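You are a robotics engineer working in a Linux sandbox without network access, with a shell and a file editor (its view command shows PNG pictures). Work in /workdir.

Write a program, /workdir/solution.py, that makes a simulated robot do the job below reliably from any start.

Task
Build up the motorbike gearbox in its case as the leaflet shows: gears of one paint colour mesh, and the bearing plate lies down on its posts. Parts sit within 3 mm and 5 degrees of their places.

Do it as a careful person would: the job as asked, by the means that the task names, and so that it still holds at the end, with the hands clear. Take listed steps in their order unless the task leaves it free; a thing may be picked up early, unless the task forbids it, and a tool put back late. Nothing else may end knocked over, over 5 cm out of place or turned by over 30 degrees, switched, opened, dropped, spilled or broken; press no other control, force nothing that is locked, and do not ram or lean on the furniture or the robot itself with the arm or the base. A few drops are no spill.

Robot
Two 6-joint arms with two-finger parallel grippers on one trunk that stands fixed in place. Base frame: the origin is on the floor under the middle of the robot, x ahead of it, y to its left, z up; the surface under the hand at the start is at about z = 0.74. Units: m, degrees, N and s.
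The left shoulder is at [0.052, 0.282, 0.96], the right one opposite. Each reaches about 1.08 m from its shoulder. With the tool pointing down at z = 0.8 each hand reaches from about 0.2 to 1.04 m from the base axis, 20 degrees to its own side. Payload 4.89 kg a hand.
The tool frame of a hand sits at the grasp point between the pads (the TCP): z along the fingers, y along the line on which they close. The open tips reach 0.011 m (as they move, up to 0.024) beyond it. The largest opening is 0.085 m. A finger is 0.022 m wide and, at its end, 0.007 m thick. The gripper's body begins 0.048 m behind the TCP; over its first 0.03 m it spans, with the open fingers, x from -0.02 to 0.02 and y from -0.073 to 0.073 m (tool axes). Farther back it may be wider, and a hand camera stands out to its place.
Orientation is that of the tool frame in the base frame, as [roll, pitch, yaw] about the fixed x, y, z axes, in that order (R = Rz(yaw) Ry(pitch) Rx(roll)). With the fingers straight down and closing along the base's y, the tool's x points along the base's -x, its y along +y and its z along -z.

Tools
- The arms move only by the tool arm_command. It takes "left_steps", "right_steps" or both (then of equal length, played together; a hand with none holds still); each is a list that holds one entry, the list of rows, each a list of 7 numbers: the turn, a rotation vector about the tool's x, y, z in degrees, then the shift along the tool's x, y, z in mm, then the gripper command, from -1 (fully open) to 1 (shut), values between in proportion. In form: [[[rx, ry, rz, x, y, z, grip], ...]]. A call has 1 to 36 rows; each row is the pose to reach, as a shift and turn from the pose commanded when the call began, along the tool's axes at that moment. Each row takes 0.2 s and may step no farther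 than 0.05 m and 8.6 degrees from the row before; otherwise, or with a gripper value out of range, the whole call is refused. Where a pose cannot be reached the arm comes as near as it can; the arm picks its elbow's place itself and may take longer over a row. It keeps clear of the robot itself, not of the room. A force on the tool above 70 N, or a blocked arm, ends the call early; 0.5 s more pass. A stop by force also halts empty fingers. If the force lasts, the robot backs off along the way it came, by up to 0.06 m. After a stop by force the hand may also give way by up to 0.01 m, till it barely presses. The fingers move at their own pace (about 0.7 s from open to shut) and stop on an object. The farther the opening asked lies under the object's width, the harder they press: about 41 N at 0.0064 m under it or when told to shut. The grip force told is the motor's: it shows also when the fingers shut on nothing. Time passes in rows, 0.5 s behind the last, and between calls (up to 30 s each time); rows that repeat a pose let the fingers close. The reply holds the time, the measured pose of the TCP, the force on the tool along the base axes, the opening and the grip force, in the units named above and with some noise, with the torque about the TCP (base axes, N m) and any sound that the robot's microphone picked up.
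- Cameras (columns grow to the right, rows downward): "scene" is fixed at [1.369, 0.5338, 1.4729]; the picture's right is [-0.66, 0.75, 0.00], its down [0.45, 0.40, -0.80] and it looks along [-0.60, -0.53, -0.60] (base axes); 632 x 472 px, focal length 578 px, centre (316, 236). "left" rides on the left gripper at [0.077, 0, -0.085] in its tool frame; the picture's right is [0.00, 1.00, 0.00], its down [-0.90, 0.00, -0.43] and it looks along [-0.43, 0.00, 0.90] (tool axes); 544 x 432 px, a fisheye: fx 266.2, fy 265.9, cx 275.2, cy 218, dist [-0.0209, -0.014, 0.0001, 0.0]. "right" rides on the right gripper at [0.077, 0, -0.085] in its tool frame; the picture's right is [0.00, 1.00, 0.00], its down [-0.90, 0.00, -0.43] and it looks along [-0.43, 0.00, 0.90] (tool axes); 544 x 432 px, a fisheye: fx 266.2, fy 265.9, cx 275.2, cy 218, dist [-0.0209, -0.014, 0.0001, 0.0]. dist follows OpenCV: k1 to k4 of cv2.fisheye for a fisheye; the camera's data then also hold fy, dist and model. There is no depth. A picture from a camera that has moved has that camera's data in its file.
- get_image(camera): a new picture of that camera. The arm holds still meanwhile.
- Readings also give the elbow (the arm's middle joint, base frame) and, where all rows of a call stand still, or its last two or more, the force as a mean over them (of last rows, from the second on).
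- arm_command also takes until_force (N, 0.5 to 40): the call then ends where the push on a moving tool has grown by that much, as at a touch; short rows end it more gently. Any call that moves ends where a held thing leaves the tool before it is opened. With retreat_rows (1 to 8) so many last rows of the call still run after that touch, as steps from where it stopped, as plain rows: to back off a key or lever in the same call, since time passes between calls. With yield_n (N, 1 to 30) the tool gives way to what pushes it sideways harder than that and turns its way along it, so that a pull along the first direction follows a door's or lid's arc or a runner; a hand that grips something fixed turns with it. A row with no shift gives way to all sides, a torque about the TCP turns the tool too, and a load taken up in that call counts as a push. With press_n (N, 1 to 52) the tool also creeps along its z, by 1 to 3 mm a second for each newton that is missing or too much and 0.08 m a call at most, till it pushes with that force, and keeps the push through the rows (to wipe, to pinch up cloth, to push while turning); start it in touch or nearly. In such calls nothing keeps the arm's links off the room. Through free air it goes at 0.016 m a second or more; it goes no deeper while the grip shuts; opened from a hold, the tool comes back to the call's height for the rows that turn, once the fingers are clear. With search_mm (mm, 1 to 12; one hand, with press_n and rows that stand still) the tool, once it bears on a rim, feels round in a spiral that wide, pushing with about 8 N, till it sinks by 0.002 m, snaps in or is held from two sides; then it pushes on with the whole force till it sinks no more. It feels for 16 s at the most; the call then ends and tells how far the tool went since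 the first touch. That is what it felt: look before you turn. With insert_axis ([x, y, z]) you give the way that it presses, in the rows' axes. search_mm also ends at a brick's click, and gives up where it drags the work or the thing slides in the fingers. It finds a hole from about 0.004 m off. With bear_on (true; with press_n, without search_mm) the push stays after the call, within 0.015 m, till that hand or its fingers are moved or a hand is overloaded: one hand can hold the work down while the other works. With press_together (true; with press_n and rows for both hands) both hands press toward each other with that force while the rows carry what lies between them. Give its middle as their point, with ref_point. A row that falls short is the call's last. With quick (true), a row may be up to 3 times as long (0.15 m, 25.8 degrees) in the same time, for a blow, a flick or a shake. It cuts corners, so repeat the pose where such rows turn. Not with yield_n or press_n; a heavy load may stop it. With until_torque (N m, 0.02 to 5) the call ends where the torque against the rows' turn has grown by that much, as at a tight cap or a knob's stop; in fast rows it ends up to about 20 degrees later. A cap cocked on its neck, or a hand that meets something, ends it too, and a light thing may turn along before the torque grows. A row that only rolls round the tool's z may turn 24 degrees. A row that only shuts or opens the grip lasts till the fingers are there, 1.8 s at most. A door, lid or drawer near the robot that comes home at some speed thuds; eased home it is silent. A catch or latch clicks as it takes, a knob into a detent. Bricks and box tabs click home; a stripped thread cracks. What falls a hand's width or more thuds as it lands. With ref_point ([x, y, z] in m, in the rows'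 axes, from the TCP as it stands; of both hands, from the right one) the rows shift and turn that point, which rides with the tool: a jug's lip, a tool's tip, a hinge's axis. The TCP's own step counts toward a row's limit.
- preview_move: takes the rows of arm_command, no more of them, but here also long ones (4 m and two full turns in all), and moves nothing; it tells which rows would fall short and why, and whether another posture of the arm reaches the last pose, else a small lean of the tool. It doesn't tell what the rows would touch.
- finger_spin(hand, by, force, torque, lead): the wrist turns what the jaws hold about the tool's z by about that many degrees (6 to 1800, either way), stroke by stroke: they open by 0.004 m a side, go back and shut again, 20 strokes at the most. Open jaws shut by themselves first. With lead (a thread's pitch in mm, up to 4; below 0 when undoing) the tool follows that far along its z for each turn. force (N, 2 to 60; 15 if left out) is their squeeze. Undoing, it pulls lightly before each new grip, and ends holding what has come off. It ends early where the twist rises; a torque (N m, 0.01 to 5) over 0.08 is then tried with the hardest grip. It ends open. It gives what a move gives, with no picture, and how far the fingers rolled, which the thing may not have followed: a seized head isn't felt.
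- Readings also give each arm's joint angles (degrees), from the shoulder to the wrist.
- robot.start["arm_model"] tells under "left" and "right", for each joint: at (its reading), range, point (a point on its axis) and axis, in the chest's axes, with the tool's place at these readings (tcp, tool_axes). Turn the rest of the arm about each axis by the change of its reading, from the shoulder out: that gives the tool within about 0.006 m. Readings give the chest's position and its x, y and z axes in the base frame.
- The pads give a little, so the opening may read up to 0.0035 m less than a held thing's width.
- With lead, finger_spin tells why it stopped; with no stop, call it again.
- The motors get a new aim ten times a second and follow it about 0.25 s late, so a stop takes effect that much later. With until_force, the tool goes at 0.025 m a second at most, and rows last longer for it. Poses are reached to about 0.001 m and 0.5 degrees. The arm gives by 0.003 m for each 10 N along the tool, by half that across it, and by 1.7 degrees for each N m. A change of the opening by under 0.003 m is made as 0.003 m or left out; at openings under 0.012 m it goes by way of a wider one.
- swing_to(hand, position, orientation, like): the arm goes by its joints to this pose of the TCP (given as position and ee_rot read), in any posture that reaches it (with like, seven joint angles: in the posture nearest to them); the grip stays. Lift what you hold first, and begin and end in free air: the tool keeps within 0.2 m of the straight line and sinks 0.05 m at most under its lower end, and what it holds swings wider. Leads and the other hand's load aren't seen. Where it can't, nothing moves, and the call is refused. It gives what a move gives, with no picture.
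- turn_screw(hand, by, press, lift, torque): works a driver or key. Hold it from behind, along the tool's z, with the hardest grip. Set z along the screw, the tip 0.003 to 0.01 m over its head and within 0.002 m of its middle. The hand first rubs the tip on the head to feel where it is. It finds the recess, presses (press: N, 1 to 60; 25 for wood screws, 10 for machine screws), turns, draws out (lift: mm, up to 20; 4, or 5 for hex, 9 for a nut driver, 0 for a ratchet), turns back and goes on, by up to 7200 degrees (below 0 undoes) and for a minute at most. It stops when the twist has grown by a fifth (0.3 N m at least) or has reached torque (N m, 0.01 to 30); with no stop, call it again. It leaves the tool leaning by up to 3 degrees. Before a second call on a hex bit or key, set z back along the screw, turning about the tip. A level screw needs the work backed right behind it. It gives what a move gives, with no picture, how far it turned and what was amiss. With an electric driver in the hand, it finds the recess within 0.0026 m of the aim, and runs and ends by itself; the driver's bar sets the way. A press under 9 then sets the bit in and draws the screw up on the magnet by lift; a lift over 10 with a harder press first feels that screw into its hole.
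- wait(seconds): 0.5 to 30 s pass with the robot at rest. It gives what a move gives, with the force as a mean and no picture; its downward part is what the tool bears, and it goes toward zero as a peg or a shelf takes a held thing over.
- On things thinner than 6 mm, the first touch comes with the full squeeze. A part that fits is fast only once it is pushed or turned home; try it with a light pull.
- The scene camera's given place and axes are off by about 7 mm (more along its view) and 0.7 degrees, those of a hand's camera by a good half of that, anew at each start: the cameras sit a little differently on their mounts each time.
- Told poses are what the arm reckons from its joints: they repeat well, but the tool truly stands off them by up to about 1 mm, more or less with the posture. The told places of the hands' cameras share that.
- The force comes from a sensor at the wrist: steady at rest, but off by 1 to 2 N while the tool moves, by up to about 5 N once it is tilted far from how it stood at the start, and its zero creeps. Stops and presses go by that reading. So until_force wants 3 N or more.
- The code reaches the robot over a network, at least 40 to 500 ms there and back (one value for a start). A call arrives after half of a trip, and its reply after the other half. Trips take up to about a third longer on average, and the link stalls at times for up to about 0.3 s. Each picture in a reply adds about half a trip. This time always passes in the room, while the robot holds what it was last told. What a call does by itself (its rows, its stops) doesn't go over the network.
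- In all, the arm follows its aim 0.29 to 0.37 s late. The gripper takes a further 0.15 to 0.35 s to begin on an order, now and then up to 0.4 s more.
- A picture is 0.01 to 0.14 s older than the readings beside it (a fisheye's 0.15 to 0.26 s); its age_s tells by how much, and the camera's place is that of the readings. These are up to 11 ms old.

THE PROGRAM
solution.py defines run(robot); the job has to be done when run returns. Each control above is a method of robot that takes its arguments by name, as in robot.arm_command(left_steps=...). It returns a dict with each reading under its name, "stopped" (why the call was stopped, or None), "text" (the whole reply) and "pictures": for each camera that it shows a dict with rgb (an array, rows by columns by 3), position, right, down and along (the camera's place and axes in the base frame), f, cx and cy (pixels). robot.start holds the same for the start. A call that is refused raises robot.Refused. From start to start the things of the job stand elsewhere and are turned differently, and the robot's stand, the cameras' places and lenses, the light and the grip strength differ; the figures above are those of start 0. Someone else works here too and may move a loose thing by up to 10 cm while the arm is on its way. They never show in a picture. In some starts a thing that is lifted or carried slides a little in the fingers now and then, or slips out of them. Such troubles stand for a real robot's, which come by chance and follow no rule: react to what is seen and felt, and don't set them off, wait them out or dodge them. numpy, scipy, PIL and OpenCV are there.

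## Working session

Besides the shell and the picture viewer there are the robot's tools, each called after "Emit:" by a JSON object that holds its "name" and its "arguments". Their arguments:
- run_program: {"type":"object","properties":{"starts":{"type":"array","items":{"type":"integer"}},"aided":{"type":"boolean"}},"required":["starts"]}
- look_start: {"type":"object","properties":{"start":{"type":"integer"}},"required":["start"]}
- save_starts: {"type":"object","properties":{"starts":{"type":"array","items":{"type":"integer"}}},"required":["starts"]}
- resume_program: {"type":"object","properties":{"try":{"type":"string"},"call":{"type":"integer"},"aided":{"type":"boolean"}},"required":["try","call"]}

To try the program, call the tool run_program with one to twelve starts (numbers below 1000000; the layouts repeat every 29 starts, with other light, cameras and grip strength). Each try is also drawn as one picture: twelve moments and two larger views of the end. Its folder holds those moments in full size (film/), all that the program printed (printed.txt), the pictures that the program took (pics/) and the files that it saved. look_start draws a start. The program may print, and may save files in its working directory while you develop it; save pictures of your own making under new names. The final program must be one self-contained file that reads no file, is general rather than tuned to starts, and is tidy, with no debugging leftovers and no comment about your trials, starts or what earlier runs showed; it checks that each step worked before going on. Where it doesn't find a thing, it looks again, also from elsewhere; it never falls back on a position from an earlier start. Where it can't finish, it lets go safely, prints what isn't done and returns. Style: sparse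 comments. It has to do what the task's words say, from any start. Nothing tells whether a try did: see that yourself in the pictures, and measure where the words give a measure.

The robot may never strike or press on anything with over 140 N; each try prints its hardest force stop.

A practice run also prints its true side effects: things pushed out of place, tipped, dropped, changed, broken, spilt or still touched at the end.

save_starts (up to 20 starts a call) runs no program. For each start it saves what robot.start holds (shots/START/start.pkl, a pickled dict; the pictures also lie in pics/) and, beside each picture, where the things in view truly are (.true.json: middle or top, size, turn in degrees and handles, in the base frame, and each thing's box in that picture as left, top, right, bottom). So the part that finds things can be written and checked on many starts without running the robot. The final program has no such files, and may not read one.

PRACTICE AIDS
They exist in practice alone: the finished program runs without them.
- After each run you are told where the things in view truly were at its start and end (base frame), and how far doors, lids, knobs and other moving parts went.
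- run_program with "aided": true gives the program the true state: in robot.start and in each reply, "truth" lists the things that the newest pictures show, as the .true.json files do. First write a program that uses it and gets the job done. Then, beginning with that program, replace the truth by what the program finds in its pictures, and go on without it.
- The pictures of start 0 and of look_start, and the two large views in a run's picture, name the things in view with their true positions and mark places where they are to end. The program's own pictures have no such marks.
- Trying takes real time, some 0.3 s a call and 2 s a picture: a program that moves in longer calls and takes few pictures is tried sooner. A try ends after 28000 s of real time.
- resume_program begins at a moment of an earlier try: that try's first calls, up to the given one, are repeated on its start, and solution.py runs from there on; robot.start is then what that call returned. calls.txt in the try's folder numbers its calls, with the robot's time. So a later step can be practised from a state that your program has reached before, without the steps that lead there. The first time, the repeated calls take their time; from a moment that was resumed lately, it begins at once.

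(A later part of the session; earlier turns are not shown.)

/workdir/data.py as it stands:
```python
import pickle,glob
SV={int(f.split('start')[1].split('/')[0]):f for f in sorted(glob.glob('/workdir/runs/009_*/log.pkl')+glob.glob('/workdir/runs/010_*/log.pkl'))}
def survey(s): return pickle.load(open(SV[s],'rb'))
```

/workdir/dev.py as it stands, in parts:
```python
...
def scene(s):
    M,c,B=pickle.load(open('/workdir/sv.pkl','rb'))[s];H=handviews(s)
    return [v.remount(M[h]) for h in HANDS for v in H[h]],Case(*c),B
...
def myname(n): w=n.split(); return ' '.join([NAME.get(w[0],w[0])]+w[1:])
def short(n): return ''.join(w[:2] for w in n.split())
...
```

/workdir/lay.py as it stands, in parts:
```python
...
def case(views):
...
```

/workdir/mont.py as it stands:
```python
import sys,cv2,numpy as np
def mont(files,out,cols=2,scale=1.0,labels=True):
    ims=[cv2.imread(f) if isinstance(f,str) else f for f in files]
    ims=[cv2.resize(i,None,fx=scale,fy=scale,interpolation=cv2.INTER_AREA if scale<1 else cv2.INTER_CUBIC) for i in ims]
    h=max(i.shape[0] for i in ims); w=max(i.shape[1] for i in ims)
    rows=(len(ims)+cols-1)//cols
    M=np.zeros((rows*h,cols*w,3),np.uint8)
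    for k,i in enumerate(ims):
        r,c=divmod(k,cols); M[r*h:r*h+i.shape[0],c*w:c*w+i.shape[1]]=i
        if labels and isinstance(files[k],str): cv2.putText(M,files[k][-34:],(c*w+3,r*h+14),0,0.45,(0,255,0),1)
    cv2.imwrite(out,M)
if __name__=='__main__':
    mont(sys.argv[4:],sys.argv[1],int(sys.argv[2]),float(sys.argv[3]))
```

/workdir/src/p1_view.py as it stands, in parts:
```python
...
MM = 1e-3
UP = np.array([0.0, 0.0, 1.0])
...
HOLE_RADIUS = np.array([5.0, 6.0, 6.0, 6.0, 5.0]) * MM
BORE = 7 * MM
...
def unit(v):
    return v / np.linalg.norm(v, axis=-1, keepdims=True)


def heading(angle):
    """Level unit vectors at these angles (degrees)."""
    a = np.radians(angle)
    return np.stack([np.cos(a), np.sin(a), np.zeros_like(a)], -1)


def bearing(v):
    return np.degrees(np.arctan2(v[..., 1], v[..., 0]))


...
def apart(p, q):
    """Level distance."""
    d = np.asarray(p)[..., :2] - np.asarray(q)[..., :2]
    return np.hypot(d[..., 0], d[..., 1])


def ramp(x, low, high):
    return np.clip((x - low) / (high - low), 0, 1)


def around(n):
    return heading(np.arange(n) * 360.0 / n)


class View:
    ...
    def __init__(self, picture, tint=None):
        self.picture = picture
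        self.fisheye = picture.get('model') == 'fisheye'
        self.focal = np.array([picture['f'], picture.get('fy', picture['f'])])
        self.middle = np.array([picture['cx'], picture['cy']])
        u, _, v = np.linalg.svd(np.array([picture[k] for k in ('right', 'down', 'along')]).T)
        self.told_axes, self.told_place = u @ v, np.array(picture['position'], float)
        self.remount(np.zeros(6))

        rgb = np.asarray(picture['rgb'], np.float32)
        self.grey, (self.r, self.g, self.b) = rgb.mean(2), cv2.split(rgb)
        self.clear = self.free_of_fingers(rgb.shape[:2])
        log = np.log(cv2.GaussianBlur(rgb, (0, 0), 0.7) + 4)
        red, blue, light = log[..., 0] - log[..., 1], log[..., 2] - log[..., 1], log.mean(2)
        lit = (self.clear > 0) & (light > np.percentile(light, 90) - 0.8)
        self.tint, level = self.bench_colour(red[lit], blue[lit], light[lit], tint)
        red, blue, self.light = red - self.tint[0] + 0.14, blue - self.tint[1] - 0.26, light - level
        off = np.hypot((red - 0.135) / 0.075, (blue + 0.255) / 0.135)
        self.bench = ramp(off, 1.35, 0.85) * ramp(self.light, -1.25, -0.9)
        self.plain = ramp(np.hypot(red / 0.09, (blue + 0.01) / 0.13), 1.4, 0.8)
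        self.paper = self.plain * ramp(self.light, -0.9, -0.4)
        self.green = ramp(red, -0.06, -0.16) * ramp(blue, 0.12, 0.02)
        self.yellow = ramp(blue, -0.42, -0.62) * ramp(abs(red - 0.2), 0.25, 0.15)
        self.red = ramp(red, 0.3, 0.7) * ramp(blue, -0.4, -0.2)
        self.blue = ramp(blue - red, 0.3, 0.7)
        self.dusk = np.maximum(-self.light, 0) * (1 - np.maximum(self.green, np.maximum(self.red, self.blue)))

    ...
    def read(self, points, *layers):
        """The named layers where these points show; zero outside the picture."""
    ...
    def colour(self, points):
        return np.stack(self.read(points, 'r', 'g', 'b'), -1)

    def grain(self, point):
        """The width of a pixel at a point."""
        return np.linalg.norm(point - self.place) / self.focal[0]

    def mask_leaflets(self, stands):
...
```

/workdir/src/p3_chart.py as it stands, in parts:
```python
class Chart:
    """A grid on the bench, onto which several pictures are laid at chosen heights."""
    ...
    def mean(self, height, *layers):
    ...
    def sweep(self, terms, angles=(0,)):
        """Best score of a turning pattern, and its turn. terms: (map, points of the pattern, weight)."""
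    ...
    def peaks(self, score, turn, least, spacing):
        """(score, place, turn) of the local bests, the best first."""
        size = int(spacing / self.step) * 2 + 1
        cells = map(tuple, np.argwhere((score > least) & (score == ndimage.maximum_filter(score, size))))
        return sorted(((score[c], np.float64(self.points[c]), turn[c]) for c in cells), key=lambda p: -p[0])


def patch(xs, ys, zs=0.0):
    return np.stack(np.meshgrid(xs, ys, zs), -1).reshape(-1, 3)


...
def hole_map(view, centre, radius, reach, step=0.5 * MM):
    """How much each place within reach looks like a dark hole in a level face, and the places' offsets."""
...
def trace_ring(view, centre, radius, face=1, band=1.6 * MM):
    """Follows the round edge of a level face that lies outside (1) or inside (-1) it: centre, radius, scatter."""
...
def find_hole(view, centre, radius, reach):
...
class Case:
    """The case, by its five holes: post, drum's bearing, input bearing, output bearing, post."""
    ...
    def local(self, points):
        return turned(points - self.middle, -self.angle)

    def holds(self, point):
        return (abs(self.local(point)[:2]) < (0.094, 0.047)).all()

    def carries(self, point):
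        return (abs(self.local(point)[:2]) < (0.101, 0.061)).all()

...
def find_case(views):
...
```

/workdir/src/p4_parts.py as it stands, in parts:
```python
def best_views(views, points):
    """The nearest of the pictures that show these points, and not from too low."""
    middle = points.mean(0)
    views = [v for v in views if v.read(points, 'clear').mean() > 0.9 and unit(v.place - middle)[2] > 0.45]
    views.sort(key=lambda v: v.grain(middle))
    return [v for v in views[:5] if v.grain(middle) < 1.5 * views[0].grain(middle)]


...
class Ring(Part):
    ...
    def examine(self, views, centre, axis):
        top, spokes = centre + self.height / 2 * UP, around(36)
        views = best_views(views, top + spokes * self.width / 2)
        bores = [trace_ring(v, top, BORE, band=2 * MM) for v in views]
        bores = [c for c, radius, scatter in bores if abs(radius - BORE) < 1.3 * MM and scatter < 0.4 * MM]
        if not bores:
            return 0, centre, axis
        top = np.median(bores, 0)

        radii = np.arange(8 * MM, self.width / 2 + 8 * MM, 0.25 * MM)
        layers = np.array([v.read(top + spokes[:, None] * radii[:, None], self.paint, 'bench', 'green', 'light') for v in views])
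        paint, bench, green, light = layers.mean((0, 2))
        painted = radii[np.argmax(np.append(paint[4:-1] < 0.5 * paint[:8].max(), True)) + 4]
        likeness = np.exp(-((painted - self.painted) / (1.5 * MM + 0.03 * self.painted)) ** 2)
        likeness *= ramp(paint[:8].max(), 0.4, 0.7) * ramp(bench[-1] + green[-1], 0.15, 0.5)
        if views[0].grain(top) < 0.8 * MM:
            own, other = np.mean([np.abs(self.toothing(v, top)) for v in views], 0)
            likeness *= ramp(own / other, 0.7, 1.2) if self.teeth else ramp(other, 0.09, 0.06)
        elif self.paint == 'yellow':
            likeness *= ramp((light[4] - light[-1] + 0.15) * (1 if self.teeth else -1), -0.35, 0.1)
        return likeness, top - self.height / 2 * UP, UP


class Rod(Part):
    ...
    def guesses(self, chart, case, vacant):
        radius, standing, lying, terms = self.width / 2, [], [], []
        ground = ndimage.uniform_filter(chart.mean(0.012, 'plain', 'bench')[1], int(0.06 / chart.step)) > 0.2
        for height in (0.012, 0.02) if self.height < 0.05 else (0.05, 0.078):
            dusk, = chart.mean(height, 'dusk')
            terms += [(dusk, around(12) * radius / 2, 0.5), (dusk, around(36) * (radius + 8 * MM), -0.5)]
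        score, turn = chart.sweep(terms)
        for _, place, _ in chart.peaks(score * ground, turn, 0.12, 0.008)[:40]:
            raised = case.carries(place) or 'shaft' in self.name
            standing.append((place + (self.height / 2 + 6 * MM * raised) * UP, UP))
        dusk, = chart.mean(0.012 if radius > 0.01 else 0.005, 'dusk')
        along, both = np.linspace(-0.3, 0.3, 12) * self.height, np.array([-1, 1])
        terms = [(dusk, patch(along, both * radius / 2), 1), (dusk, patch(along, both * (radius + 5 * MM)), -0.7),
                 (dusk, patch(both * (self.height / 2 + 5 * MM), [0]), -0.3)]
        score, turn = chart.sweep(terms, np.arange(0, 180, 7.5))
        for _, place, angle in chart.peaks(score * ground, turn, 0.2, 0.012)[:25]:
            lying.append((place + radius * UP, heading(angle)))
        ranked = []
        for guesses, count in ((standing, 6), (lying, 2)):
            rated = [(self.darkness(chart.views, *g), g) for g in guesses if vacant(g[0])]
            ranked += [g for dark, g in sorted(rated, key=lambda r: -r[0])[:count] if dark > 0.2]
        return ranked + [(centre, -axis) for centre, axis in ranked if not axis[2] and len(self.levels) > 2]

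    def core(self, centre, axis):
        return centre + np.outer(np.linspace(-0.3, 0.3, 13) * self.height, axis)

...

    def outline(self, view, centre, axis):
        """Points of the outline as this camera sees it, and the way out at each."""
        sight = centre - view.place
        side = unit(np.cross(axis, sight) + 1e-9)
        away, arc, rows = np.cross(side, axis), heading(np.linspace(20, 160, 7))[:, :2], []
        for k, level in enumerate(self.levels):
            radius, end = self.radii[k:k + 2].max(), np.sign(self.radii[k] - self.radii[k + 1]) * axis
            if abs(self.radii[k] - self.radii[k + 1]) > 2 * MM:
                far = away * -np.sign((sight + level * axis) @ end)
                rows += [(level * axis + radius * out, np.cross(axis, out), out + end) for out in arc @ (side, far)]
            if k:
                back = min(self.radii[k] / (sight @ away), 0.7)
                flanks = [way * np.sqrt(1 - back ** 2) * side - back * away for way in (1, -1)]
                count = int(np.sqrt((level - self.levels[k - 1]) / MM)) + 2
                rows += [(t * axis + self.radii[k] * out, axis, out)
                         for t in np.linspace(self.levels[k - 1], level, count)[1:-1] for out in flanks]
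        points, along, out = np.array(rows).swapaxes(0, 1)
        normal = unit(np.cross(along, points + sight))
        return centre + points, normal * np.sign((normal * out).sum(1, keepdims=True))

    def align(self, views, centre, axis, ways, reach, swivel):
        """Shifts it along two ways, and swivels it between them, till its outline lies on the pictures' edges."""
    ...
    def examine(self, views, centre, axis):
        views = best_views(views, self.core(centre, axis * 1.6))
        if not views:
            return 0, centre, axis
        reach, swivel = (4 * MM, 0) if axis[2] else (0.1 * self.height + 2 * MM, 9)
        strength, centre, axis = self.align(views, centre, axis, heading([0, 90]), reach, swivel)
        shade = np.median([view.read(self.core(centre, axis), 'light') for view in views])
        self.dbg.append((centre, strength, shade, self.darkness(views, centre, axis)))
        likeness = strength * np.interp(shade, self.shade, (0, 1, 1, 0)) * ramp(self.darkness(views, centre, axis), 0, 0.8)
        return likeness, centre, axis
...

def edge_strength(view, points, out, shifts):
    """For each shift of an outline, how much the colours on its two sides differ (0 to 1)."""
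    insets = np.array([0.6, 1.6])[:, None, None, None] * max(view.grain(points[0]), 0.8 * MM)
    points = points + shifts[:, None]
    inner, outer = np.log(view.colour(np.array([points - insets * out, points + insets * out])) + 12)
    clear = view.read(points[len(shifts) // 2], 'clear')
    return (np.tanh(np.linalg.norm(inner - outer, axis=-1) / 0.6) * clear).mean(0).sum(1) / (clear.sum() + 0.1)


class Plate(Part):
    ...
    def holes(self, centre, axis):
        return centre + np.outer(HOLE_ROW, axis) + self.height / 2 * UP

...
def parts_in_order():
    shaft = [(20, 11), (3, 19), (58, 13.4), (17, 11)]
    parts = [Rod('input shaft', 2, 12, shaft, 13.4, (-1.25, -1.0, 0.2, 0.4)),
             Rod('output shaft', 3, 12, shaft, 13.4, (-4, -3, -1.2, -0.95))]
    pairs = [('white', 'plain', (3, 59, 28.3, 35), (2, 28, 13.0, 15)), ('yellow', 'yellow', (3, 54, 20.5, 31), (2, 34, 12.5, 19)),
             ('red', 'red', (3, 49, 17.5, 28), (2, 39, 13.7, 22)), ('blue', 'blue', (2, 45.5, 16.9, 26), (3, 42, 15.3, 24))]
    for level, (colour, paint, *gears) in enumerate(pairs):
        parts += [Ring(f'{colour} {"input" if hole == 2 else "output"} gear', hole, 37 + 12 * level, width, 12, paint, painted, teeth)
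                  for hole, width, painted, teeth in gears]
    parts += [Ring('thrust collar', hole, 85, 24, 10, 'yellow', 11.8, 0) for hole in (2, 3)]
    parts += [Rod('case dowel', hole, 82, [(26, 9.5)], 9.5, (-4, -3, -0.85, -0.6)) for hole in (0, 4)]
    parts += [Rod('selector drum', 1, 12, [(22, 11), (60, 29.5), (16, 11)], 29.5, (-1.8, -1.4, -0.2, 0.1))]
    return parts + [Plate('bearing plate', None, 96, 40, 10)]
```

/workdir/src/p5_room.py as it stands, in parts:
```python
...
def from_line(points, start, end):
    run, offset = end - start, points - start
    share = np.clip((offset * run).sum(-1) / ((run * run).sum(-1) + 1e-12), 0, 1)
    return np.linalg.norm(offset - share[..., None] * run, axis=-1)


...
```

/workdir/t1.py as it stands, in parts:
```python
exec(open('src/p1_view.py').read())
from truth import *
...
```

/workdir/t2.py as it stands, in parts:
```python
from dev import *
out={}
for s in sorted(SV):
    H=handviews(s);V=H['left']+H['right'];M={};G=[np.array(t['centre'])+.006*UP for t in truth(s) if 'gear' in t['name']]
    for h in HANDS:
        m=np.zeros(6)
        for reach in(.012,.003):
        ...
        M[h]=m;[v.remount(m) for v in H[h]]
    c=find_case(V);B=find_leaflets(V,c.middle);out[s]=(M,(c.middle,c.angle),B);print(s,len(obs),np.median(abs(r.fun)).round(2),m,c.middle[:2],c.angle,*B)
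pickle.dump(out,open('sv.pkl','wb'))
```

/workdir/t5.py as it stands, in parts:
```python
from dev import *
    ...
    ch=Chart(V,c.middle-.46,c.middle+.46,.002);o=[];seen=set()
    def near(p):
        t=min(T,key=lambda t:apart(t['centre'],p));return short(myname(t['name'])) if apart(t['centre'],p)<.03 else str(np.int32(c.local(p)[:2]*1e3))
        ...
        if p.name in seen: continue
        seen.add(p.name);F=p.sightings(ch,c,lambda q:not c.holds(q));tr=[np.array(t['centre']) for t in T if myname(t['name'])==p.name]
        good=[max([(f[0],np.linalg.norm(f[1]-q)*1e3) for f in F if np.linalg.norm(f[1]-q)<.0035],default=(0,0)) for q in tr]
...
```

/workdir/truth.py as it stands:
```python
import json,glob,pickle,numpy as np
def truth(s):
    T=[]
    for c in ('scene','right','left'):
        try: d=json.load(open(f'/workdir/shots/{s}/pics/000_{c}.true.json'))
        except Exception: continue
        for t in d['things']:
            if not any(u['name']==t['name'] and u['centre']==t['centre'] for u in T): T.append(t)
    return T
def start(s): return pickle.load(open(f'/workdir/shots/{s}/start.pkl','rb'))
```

View /workdir/v/a.png

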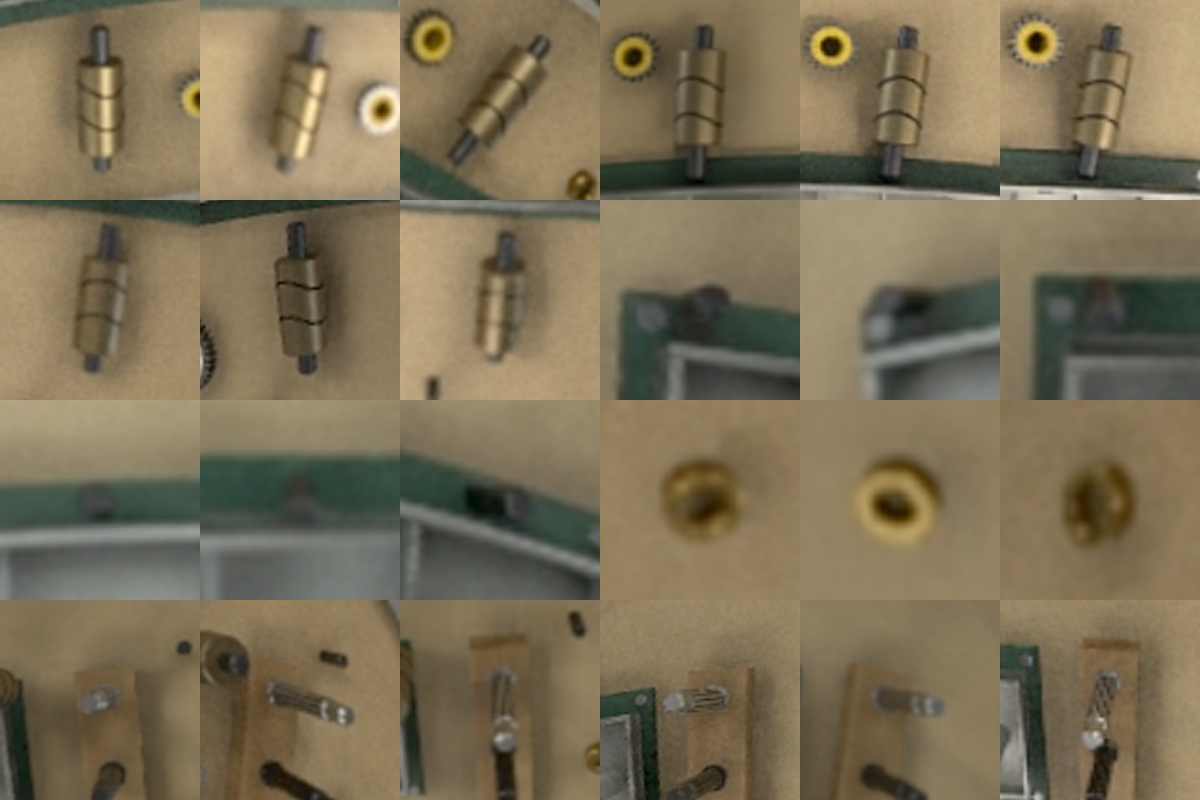

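```bash
cd /workdir && python3 - <<'EOF'
s=open('src/p1_view.py').read()
a=s.index("        self.dusk =");b=s.index("\n",a)
s=s[:a]+"        self.steel = np.maximum(ramp(blue - red, -0.28, -0.13), ramp(self.light, -0.9, -1.3))\n        self.steel *= ramp(red, -0.1, -0.04) * (1 - self.blue)"+s[b:]
open('src/p1_view.py','w').write(s)
s=open('src/p4_parts.py').read()
a=s.index("        radius, standing, lying, terms");b=s.index("    def outline")
s=s[:a]+'''        tip, both, standing, lying = self.radii[1], np.array([-1, 1]), [], []
        ground = ndimage.uniform_filter(chart.mean(0.012, 'plain', 'bench')[1], int(0.06 / chart.step)) > 0.15
        steel, = chart.mean(0.099 if self.height > 0.05 else 0.026, 'steel')
        score, turn = chart.sweep([(steel, around(12) * tip / 2, 1), (steel, around(36) * (tip + 5 * MM), -1)])
        for _, place, _ in chart.peaks(score * ground, turn, 0.15, 0.008)[:50]:
            raised = case.carries(place) or 'shaft' in self.name
            standing.append((place + (self.height / 2 + 6 * MM * raised) * UP, UP))
        steel, = chart.mean(0.015 if self.width > 0.02 else 0.006, 'steel')
        along = np.outer(both, self.height / 2 - np.arange(3, 13) * MM).ravel()
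        score, turn = chart.sweep([(steel, patch(along, both * tip / 2), 1), (steel, patch(along, both * (tip + 4 * MM)), -0.7),
                                   (steel, patch(both * (self.height / 2 + 4 * MM), 0), -0.3)], np.arange(0, 180, 5))
        for _, place, angle in chart.peaks(score * ground, turn, 0.4, 0.012)[:25]:
            lying.append((place + self.radii[1:-1].max() * UP, heading(angle)))
        guesses = []
        for group, count in ((standing, 5), (lying, 2)):
            group = [g for g in group if vacant(g[0])][:3 * count]
            guesses += sorted(group, key=lambda g: -self.likeness(chart.views, *g, 2 * MM))[:count]
        return guesses + [(centre, -axis) for centre, axis in guesses if not axis[2] and len(self.levels) > 2]

    def line(self, centre, axis, start, end):
        return centre + np.outer(np.linspace(start, end, 13) * self.height, axis)

    def likeness(self, views, centre, axis, play=0.0):
        views = best_views(views, self.line(centre, axis, -0.5, 0.5))
        if not views:
            return 0
        shifts = patch([-play, 0, play], [-play, 0, play])
        strength = np.mean([edge_strength(v, *self.outline(v, centre, axis), shifts) for v in views], 0).max()
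        ends = [self.height / 2] if axis[2] else [self.height / 2 - 7 * MM, 7 * MM - self.height / 2]
        steel = min(np.mean([v.read(centre + end * axis + around(8) * 2.5 * MM, 'steel') for v in views]) for end in ends)
        shade = np.median([v.read(self.line(centre, axis, -0.3, 0.3), 'light') for v in views]) - 0.4 * (1 - axis[2])
        if not play: self.dbg.append((centre, strength, steel, shade))
        return strength * ramp(steel, 0.3, 0.8) * np.interp(shade, self.shade, (0, 1, 1, 0))
    dbg=[]

'''+s[b:]
a=s.index("        views = best_views(views, self.core(centre, axis * 1.6))");b=s.index("def edge_strength")
s=s[:a]+'''        views = best_views(views, self.line(centre, axis, -0.5, 0.5))
        if views:
            _, centre, axis = self.align(views, centre, axis, heading([0, 90]), 4 * MM, 0 if axis[2] else 8)
        return self.likeness(views, centre, axis), centre, axis


'''+s[b:]
s=s.replace("(-1.8, -1.4, -0.2, 0.1)","(-1.8, -1.4, 0.1, 0.4)")
a=s.index("        painted = radii[np.argmax");b=s.index("        if views[0].grain(top) < 0.8")
s=s[:a]+'''        edge = np.argmax(np.append(paint[4:-1] < 0.5 * paint[:8].max(), True)) + 4
        excess = radii[edge] - self.painted
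        if self.paint == 'blue' and bench[-1] > 0.9:
            excess = (excess + radii[np.argmax(bench > 0.5)] - self.width / 2) / 2
        likeness = np.exp(-(excess / (1.3 * MM + 0.03 * self.painted)) ** 2) * ramp(bench[-1] + green[-1], 0.15, 0.5)
        likeness *= ramp(paint[max(edge - 12, 2)] - paint[min(edge + 16, len(radii) - 1)], 0.35, 0.65)
'''+s[b:]
s=s.replace('''        if not bores:
            return 0, centre, axis
        top = np.median(bores, 0)
''','''        close = bool(views) and views[0].grain(top) < 0.8 * MM
        if not views or close and not bores:
            return 0, centre, axis
        top = np.median(bores + ([] if close else [top, top]), 0)
''').replace("        if views[0].grain(top) < 0.8 * MM:\n","        if close:\n")
open('src/p4_parts.py','w').write(s)
s=open('t5.py').read()
s=s.replace("lambda q:not c.holds(q))","lambda q:not c.holds(q) and all(apart(q,t['centre'])>t['size'][1]/2+.004 for t in T if 'gear' in t['name'] and 'gear' not in p.name))")
open('t5.py','w').write(s)
s=open('t2.py').read()
s=s.replace("c=find_case(V);","c=find_case(V);hh=[np.median([q for q in (find_hole(v,c.holes[k],HOLE_RADIUS[k],.012) for v in V) if q is not None],0) for k in(0,1,3,4)];c=Case((hh[0]+hh[3])/2,bearing(hh[3]-hh[0]));")
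open('t2.py','w').write(s)
EOF
python3 t2.py >/dev/null; python3 t5.py
```

```text
0 8s insh 0.47(0.7) /0.34_[-263  431] | blinge 0.99(0.2) /0.53blouge | cado 0.00(0.0),0.00(0.0) /0.65[187 -19] | sedr 0.63(0.5) /0.37oush
3 8s insh 0.47(1.0) /0.28_[-201  436] | blinge 0.99(0.2) /0.64blouge | blouge 0.93(0.2) /0.50blinge | thco 0.93(0.3),0.00(0.0) /0.46thco | cado 0.00(0.0),0.00(0.0) /0.66[163   8]
4 8s insh 0.46(0.7) /0.24_[-125 -436] | blinge 1.00(0.6) /0.53blouge | cado 0.00(0.0),0.00(0.0) /0.67[159 -34] | sedr 0.36(0.4) /0.18oush
5 7s insh 0.45(1.0) /0.16[-463 -400] | oush 0.55(0.7) | blinge 0.99(0.8) /0.58blouge | thco 0.51(2.5),1.00(0.4) | cado 0.00(0.0),0.00(0.0) /0.59cado | sedr 0.00(0.0) /0.33oush
8 8s insh 0.49(0.9) /0.31_[ 272 -121] | cado 0.00(0.0),0.00(0.0) /0.61[172 -48] | sedr 0.68(0.6) /0.52_sedr
9 8s insh 0.53(1.5) /0.38_[-419  426] | oush 0.74(1.0) /0.38_[ 398 -434] | yeinge 0.55(0.6) /0.41thco | cado 0.00(0.0),0.00(0.0) /0.49[206 -51]
11 8s insh 0.48(1.1) /0.46sedr | blinge 1.00(0.2) /0.58blouge | thco 0.00(0.0),0.93(2.7) /0.37thco | cado 0.00(0.0),0.00(0.0) /0.59[178 -68] | sedr 0.00(0.0) /0.60sedr
18 8s insh 0.49(1.1) /0.28sedr | blinge 1.00(0.5) /0.64blouge | cado 0.82(0.4),0.00(0.0) /0.67[167 -24] | sedr 0.67(0.7) /0.41_[-55 115]
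21 7s insh 0.46(0.5) /0.28_[-425  437] | reinge 0.56(0.3) | blinge 0.99(0.0) /0.64blouge | cado 0.00(0.0),0.00(0.0) /0.47oush
28 8s insh 0.51(1.2) /0.28_[ 441 -424] | reinge 0.56(0.2) | blinge 1.00(0.4) /0.58blouge | thco 0.90(1.0),0.00(0.0) /0.43thco | cado 0.00(0.0),0.00(0.0) /0.65[196 -27] | sedr 0.43(1.0) /0.38oush
```

```bash
cd /workdir && cat > t3.py <<'EOF'
from dev import *
P={p.name:p for p in parts_in_order()}
for s in (0,3,4,5,11,28):
    V,c,B=scene(s);[v.mask_leaflets(B) for v in V];o=[]
    for t in truth(s):
        p=P[myname(t['name'])];q=np.array(t['centre'])
        if isinstance(p,Rod) and t['tilt']<5 and 'shaft' not in p.name:
            r=p.examine(V,q,UP);ch=Chart(V,q-.04,q+.04,.002);st,=ch.mean(0.099 if p.height > 0.05 else 0.026,'steel');tip=p.radii[1]
            sc,_=ch.sweep([(st, around(12) * tip / 2, 1), (st, around(36) * (tip + 5 * MM), -1)])
            o.append('%s e%.1f %s pk%.2f %s'%(short(p.name),np.linalg.norm(r[1]-q)*1e3,np.round(p.dbg[-1][1:],2),sc[18:23,18:23].max(),np.int32(c.local(q)[:2]*1e3) if t['foot_top_z'][0]>.741 else ''))
        if 'collar' in p.name:
            ch=Chart(V,q-.05,q+.05,.002);g=p.guesses(ch,c,None);o.append('co %s'%[round(apart(x[0],q)*1e3) for x in g])
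    print(s,' | '.join(o))
EOF
python3 t3.py
```

```text
0 sedr e0.4 [ 0.75  0.72 -0.96] pk0.66  | co [0] | cado e0.3 [ 0.88  0.54 -1.32] pk0.42  | co [2] | cado e0.7 [ 0.9   0.61 -1.31] pk0.44 
3 sedr e0.2 [ 0.74  0.87 -1.07] pk0.68  | co [0] | cado e0.5 [ 0.92  0.6  -1.19] pk0.48  | co [4] | cado e0.9 [ 0.91  0.28 -1.32] pk0.35 
4 co [3] | cado e0.9 [ 0.86  0.28 -1.08] pk0.30  | co [0] | cado e0.4 [ 0.76  0.3  -1.04] pk0.31 
5 sedr e0.3 [ 0.69  0.63 -0.9 ] pk0.54  | co [4] | cado e0.9 [ 0.65  0.82 -1.16] pk0.60 [-88  64] | co [0] | cado e1.1 [ 0.59  0.74 -1.17] pk0.54 [62 58]
11 sedr e0.6 [ 0.62  0.99 -1.  ] pk0.73 [104  62] | co [6] | cado e0.1 [ 0.88  0.22 -1.15] pk0.20  | co [2] | cado e0.9 [ 0.86  0.47 -1.35] pk0.35 
28 co [3, 47] | cado e0.7 [ 0.85  0.23 -1.15] pk0.25  | co [4] | cado e0.7 [ 0.9   0.38 -1.11] pk0.38 
```

```bash
cd /workdir && python3 - <<'EOF'
s=open('src/p1_view.py').read()
s=s.replace("ramp(self.light, -0.9, -1.3))","ramp(self.light, -0.65, -1.1))")
open('src/p1_view.py','w').write(s)
s=open('src/p4_parts.py').read()
s=s.replace('''            raised = case.carries(place) or 'shaft' in self.name
            standing.append((place + (self.height / 2 + 6 * MM * raised) * UP, UP))
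''','''            floors = [6 * MM] if 'shaft' in self.name else [0, 6 * MM] if case.carries(place) else [0]
            standing += [(place + (self.height / 2 + floor) * UP, UP) for floor in floors]
''')
s=s.replace("for group, count in ((standing, 5), (lying, 2)):\n            group = [g for g in group if vacant(g[0])][:3 * count]","for group, count in ((standing, 6), (lying, 2)):\n            group = [g for g in group if vacant(g[0])][:4 * count]")
s=s.replace("ramp(steel, 0.3, 0.8)","ramp(steel, 0.15, 0.6)")
a=s.index("        bores = [trace_ring(v, top");b=s.index("        radii = np.arange(8")
s=s[:a]+'''        if not views:
            return 0, centre, axis
        matches, offsets = zip(*(hole_map(v, top, BORE, 5 * MM) for v in views))
        top = top + offsets[0].reshape(-1, 3)[sum(matches).argmax()]
        bores = [trace_ring(v, top, BORE) for v in views]
        top = np.median([c for c, radius, scatter in bores if abs(radius - BORE) < MM and scatter < 0.3 * MM] or [top], 0)
'''+s[b:]
s=s.replace("        if close:\n","        if views[0].grain(top) < 0.8 * MM:\n")
open('src/p4_parts.py','w').write(s)
s=open('src/p3_chart.py').read()
s=s.replace("(0.101, 0.061)","(0.112, 0.07)")
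open('src/p3_chart.py','w').write(s)
s=open('t5.py').read()
s=s.replace("lambda q:not c.holds(q) and","lambda q:not c.holds(q) and apart(q,c.middle)<.5 and ('shaft' in p.name or from_line(q[:2],sa,sa+unit(sb-sa)*.2)>.02) and").replace("    def near(p)","    sa,sb=(np.array([t['centre'][:2] for t in T if t['name']==n+' shaft'][0]) for n in('input','output'))\n    def near(p)")
open('t5.py','w').write(s)
EOF
python3 t5.py; rm -f v/a.png; cat > t3.py <<'EOF'
from dev import *
o=[]
for s in (5,11,0,8):
    V,c,B=scene(s);v=min(V,key=lambda v:apart(v.place,c.place((0,.06,0))))
    I=v.colour(c.place(patch(np.arange(-.13,.13,.0005),np.arange(-.08,.08,.0005),.006)).reshape(320,520,3))[...,::-1];I=np.uint8(255*(I/255.)**.7).copy()
    cv2.rectangle(I,(60,40),(460,280),(0,255,255))
    for t in truth(s): cv2.circle(I,tuple(np.int32(c.local(np.array(t['centre']))[:2]*2000+(260,160)).tolist()),2,(0,0,255))
    o.append(I)
mont(o,'v/a.png',2)
EOF
python3 t3.py
```

```text
0 8s insh 0.47(0.7) /0.24[-178  451] | blinge 0.99(0.1) /0.58blouge | cado 0.00(0.0),0.89(0.7) /0.31[-440   32]
3 8s insh 0.47(1.0) /0.50_[-24 111] | blinge 0.99(0.3) /0.58blouge | blouge 0.96(0.3) /0.50blinge | cado 0.92(0.6),0.00(0.0) /0.55[-359   92] | sedr 0.74(0.3) /0.46_[-22 112]
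4 9s insh 0.49(1.1) /0.43_[ -95 -151] | blinge 1.00(0.4) /0.53blouge | cado 0.00(0.0),0.00(0.0) /0.21[224 415]
5 8s insh 0.45(1.0) /0.31[ 88 417] | blinge 1.00(0.9) /0.58blouge | cado 0.65(0.8),0.59(1.1) /0.59cado | sedr 0.00(0.0) /0.51_[ -54 -182]
8 9s insh 0.49(0.9) /0.56_sedr | cado 0.84(0.5),0.90(0.2) /0.52[ -16 -142] | sedr 0.68(0.6) /0.58_sedr
9 8s insh 0.53(1.5) /0.47sedr | yeinge 0.56(0.4) /0.39thco | cado 0.00(0.0),0.82(0.2) /0.61thco
11 8s insh 0.48(1.1) /0.46sedr | blinge 1.00(0.3) /0.58blouge | cado 0.00(0.0),0.86(1.0) /0.60[-391   -2] | sedr 0.62(0.5) /0.60sedr
18 9s insh 0.49(1.1) /0.47sedr | blinge 1.00(0.4) /0.64blouge | cado 0.82(0.4),0.00(0.0) /0.56[-360   93] | sedr 0.67(0.7) /0.49_[-55 115]
21 8s insh 0.46(0.5) /0.34sedr | reinge 0.56(0.2) | blinge 0.99(0.3) /0.64blouge | cado 0.00(0.0),0.00(0.0) /0.46[-421   93]
28 8s insh 0.51(1.2) /0.19[  83 -409] | reinge 0.56(0.4) | blinge 1.00(0.3) /0.58blouge | cado 0.00(0.0),0.84(0.6) /0.17[-441   35]
```

View /workdir/v/a.png

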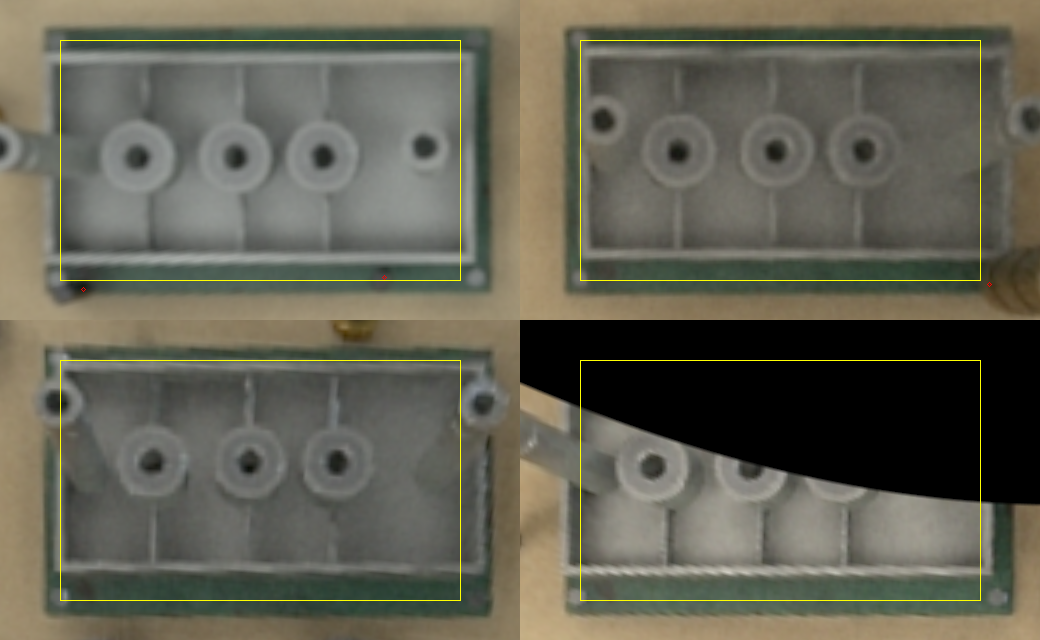

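```bash
cd /workdir && cat src/p4_parts.py
```

```text
def best_views(views, points):
    """The nearest of the pictures that show these points, and not from too low."""
    middle = points.mean(0)
    views = [v for v in views if v.read(points, 'clear').mean() > 0.9 and unit(v.place - middle)[2] > 0.45]
    views.sort(key=lambda v: v.grain(middle))
    return [v for v in views[:5] if v.grain(middle) < 1.5 * views[0].grain(middle)]


class Part:
    """A loose part. Its axis points from its foot to its head; hole and seat tell where the foot goes."""

    def __init__(self, name, hole, seat, width, height):
        self.name, self.hole = name, hole
        self.seat, self.width, self.height = TABLE + seat * MM, width * MM, height * MM
        self.centre, self.axis, self.fitted = None, UP, False

    def sightings(self, chart, case, vacant):
        """(likeness, centre, axis) of all that looks like this part in a vacant place, the best first."""
        found = [self.examine(chart.views, *guess) for guess in self.guesses(chart, case, vacant) if vacant(guess[0])]
        return sorted((f for f in found if f[0] > LEAST), key=lambda f: -f[0])


LEAST = 0.05
class Ring(Part):
    """A gear or a collar, known by its colour, how far out that reaches, and its teeth."""

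    def __init__(self, name, hole, seat, width, height, paint, painted, teeth):
        super().__init__(name, hole, seat, width, height)
        self.paint, self.painted, self.teeth = paint, painted * MM, teeth

    def guesses(self, chart, case, vacant):
        paint, bench = chart.mean(0.012, self.paint, 'bench')
        terms = [(paint, around(36) * (self.painted - 2 * MM), 1.0), (paint, around(36) * (self.painted + 3 * MM), -0.7),
                 (bench, around(36) * (self.width / 2 + 8 * MM), 0.3)]
        return [(place + self.height / 2 * UP, UP) for _, place, _ in chart.peaks(*chart.sweep(terms), 0.55, 0.012)[:6]]

    def toothing(self, view, top):
        """The waves round the pitch circle: those of the teeth, and the strongest other count's."""
        ring = view.read(top + around(256) * (max(self.width, 0.034) / 2 - 1.6 * MM), 'light')
        waves = np.fft.rfft(ring) / 128
        return waves[self.teeth], np.delete(abs(waves), self.teeth)[12:40].max()

    def examine(self, views, centre, axis):
        top, spokes = centre + self.height / 2 * UP, around(36)
        views = best_views(views, top + spokes * self.width / 2)
        if not views:
            return 0, centre, axis
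        matches, offsets = zip(*(hole_map(v, top, BORE, 5 * MM) for v in views))
        top = top + offsets[0].reshape(-1, 3)[sum(matches).argmax()]
        bores = [trace_ring(v, top, BORE) for v in views]
        top = np.median([c for c, radius, scatter in bores if abs(radius - BORE) < MM and scatter < 0.3 * MM] or [top], 0)
        radii = np.arange(8 * MM, self.width / 2 + 8 * MM, 0.25 * MM)
        layers = np.array([v.read(top + spokes[:, None] * radii[:, None], self.paint, 'bench', 'green', 'light') for v in views])
        paint, bench, green, light = layers.mean((0, 2))
        edge = np.argmax(np.append(paint[4:-1] < 0.5 * paint[:8].max(), True)) + 4
        excess = radii[edge] - self.painted
        if self.paint == 'blue' and bench[-1] > 0.9:
            excess = (excess + radii[np.argmax(bench > 0.5)] - self.width / 2) / 2
        likeness = np.exp(-(excess / (1.3 * MM + 0.03 * self.painted)) ** 2) * ramp(bench[-1] + green[-1], 0.15, 0.5)
        likeness *= ramp(paint[max(edge - 12, 2)] - paint[min(edge + 16, len(radii) - 1)], 0.35, 0.65)
        if views[0].grain(top) < 0.8 * MM:
            own, other = np.mean([np.abs(self.toothing(v, top)) for v in views], 0)
            likeness *= ramp(own / other, 0.7, 1.2) if self.teeth else ramp(other, 0.09, 0.06)
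        elif self.paint == 'yellow':
            likeness *= ramp((light[4] - light[-1] + 0.15) * (1 if self.teeth else -1), -0.35, 0.1)
        return likeness, top - self.height / 2 * UP, UP


class Rod(Part):
    """A shaft, the drum or a dowel: round steps (length, width), known by their outline and shade."""

    def __init__(self, name, hole, seat, steps, width, shade):
        super().__init__(name, hole, seat, width, sum(length for length, _ in steps))
        self.levels = np.cumsum([0] + [length for length, _ in steps]) * MM - self.height / 2
        self.radii, self.shade = np.array([0] + [across / 2 for _, across in steps] + [0]) * MM, shade

    def guesses(self, chart, case, vacant):
        tip, both, standing, lying = self.radii[1], np.array([-1, 1]), [], []
        ground = ndimage.uniform_filter(chart.mean(0.012, 'plain', 'bench')[1], int(0.06 / chart.step)) > 0.15
        steel, = chart.mean(0.099 if self.height > 0.05 else 0.026, 'steel')
        score, turn = chart.sweep([(steel, around(12) * tip / 2, 1), (steel, around(36) * (tip + 5 * MM), -1)])
        for _, place, _ in chart.peaks(score * ground, turn, 0.15, 0.008)[:50]:
            floors = [6 * MM] if 'shaft' in self.name else [0, 6 * MM] if case.carries(place) else [0]
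            standing += [(place + (self.height / 2 + floor) * UP, UP) for floor in floors]
        steel, = chart.mean(0.015 if self.width > 0.02 else 0.006, 'steel')
        along = np.outer(both, self.height / 2 - np.arange(3, 13) * MM).ravel()
        score, turn = chart.sweep([(steel, patch(along, both * tip / 2), 1), (steel, patch(along, both * (tip + 4 * MM)), -0.7),
                                   (steel, patch(both * (self.height / 2 + 4 * MM), 0), -0.3)], np.arange(0, 180, 5))
        for _, place, angle in chart.peaks(score * ground, turn, 0.4, 0.012)[:25]:
            lying.append((place + self.radii[1:-1].max() * UP, heading(angle)))
        guesses = []
        for group, count in ((standing, 6), (lying, 2)):
            group = [g for g in group if vacant(g[0])][:4 * count]
            guesses += sorted(group, key=lambda g: -self.likeness(chart.views, *g, 2 * MM))[:count]
        return guesses + [(centre, -axis) for centre, axis in guesses if not axis[2] and len(self.levels) > 2]

    def line(self, centre, axis, start, end):
        return centre + np.outer(np.linspace(start, end, 13) * self.height, axis)

    def likeness(self, views, centre, axis, play=0.0):
        views = best_views(views, self.line(centre, axis, -0.5, 0.5))
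        if not views:
            return 0
        shifts = patch([-play, 0, play], [-play, 0, play])
        strength = np.mean([edge_strength(v, *self.outline(v, centre, axis), shifts) for v in views], 0).max()
        ends = [self.height / 2] if axis[2] else [self.height / 2 - 7 * MM, 7 * MM - self.height / 2]
        steel = min(np.mean([v.read(centre + end * axis + around(8) * 2.5 * MM, 'steel') for v in views]) for end in ends)
        shade = np.median([v.read(self.line(centre, axis, -0.3, 0.3), 'light') for v in views]) - 0.4 * (1 - axis[2])
        if not play: self.dbg.append((centre, strength, steel, shade))
        return strength * ramp(steel, 0.15, 0.6) * np.interp(shade, self.shade, (0, 1, 1, 0))
    dbg=[]

    def outline(self, view, centre, axis):
        """Points of the outline as this camera sees it, and the way out at each."""
        sight = centre - view.place
        side = unit(np.cross(axis, sight) + 1e-9)
        away, arc, rows = np.cross(side, axis), heading(np.linspace(20, 160, 7))[:, :2], []
        for k, level in enumerate(self.levels):
            radius, end = self.radii[k:k + 2].max(), np.sign(self.radii[k] - self.radii[k + 1]) * axis
            if abs(self.radii[k] - self.radii[k + 1]) > 2 * MM:
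                far = away * -np.sign((sight + level * axis) @ end)
                rows += [(level * axis + radius * out, np.cross(axis, out), out + end) for out in arc @ (side, far)]
            if k:
                back = min(self.radii[k] / (sight @ away), 0.7)
                flanks = [way * np.sqrt(1 - back ** 2) * side - back * away for way in (1, -1)]
                count = int(np.sqrt((level - self.levels[k - 1]) / MM)) + 2
                rows += [(t * axis + self.radii[k] * out, axis, out)
                         for t in np.linspace(self.levels[k - 1], level, count)[1:-1] for out in flanks]
        points, along, out = np.array(rows).swapaxes(0, 1)
        normal = unit(np.cross(along, points + sight))
        return centre + points, normal * np.sign((normal * out).sum(1, keepdims=True))

    def align(self, views, centre, axis, ways, reach, swivel):
        """Shifts it along two ways, and swivels it between them, till its outline lies on the pictures' edges."""
        grid = patch(np.linspace(-1, 1, 9), np.linspace(-1, 1, 9))[:, :2] @ ways
        for scale in (1, 0.35, 0.12):
            trials = []
            for angle in np.unique(np.linspace(-1, 1, 7) * swivel * scale):
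                trial, shifts = Rotation.from_rotvec(np.cross(*ways) * angle, degrees=True).apply(axis), grid * reach * scale
                edge = np.mean([edge_strength(v, *self.outline(v, centre, trial), shifts) for v in views], 0)
                trials.append((edge.max(), centre + shifts[edge.argmax()], trial))
            strength, centre, axis = max(trials, key=lambda t: t[0])
        return strength, centre, axis

    def examine(self, views, centre, axis):
        views = best_views(views, self.line(centre, axis, -0.5, 0.5))
        if views:
            _, centre, axis = self.align(views, centre, axis, heading([0, 90]), 4 * MM, 0 if axis[2] else 8)
        return self.likeness(views, centre, axis), centre, axis


def edge_strength(view, points, out, shifts):
    """For each shift of an outline, how much the colours on its two sides differ (0 to 1)."""
    insets = np.array([0.6, 1.6])[:, None, None, None] * max(view.grain(points[0]), 0.8 * MM)
    points = points + shifts[:, None]
    inner, outer = np.log(view.colour(np.array([points - insets * out, points + insets * out])) + 12)
    clear = view.read(points[len(shifts) // 2], 'clear')
    return (np.tanh(np.linalg.norm(inner - outer, axis=-1) / 0.6) * clear).mean(0).sum(1) / (clear.sum() + 0.1)


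class Plate(Part):
    """The bearing plate; its axis runs along the row of its holes."""

    def holes(self, centre, axis):
        return centre + np.outer(HOLE_ROW, axis) + self.height / 2 * UP

    def guesses(self, chart, case, vacant):
        plain, bench = chart.mean(0.012, 'plain', 'bench')
        along, across = np.linspace(-0.09, 0.09, 30), np.linspace(-0.015, 0.015, 6)
        terms = [(plain, patch(along, [-0.016, 0.016]), 0.3), (bench, patch(along, [-0.026, 0.026]), 0.3),
                 (plain, patch([-0.093, 0.093], across), 0.2), (bench, patch([-0.101, 0.101], across), 0.2)]
        peaks = chart.peaks(*chart.sweep(terms, np.arange(0, 180, 3)), 0.6, 0.05)[:3]
        return [(place + self.height / 2 * UP, way * heading(angle)) for _, place, angle in peaks for way in (1, -1)]

    def examine(self, views, centre, axis, reach=6 * MM):
        rows, places = [], []
        for row, hole, radius in zip(HOLE_ROW, self.holes(centre, axis), HOLE_RADIUS):
            found = [find_hole(v, hole, radius, reach) for v in best_views(views, hole + around(8) * radius)]
            found = [f for f in found if f is not None]
            if found:
                rows.append(row)
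                places.append(np.median(found, 0))
        if len(rows) < 3:
            return 0, centre, axis
        axis = unit(np.polyfit(rows, places, 1)[0] * (1, 1, 0))
        middles = np.array(places) - np.outer(rows, axis)
        scatter = apart(middles, middles.mean(0)).max()
        return len(rows) / 5 * ramp(scatter, 3 * MM, MM), at_height(middles.mean(0), centre[2]), axis


def parts_in_order():
    shaft = [(20, 11), (3, 19), (58, 13.4), (17, 11)]
    parts = [Rod('input shaft', 2, 12, shaft, 13.4, (-1.25, -1.0, 0.2, 0.4)),
             Rod('output shaft', 3, 12, shaft, 13.4, (-4, -3, -1.2, -0.95))]
    pairs = [('white', 'plain', (3, 59, 28.3, 35), (2, 28, 13.0, 15)), ('yellow', 'yellow', (3, 54, 20.5, 31), (2, 34, 12.5, 19)),
             ('red', 'red', (3, 49, 17.5, 28), (2, 39, 13.7, 22)), ('blue', 'blue', (2, 45.5, 16.9, 26), (3, 42, 15.3, 24))]
    for level, (colour, paint, *gears) in enumerate(pairs):
        parts += [Ring(f'{colour} {"input" if hole == 2 else "output"} gear', hole, 37 + 12 * level, width, 12, paint, painted, teeth)
                  for hole, width, painted, teeth in gears]
    parts += [Ring('thrust collar', hole, 85, 24, 10, 'yellow', 11.8, 0) for hole in (2, 3)]
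    parts += [Rod('case dowel', hole, 82, [(26, 9.5)], 9.5, (-4, -3, -0.85, -0.6)) for hole in (0, 4)]
    parts += [Rod('selector drum', 1, 12, [(22, 11), (60, 29.5), (16, 11)], 29.5, (-1.8, -1.4, 0.1, 0.4))]
    return parts + [Plate('bearing plate', None, 96, 40, 10)]
```

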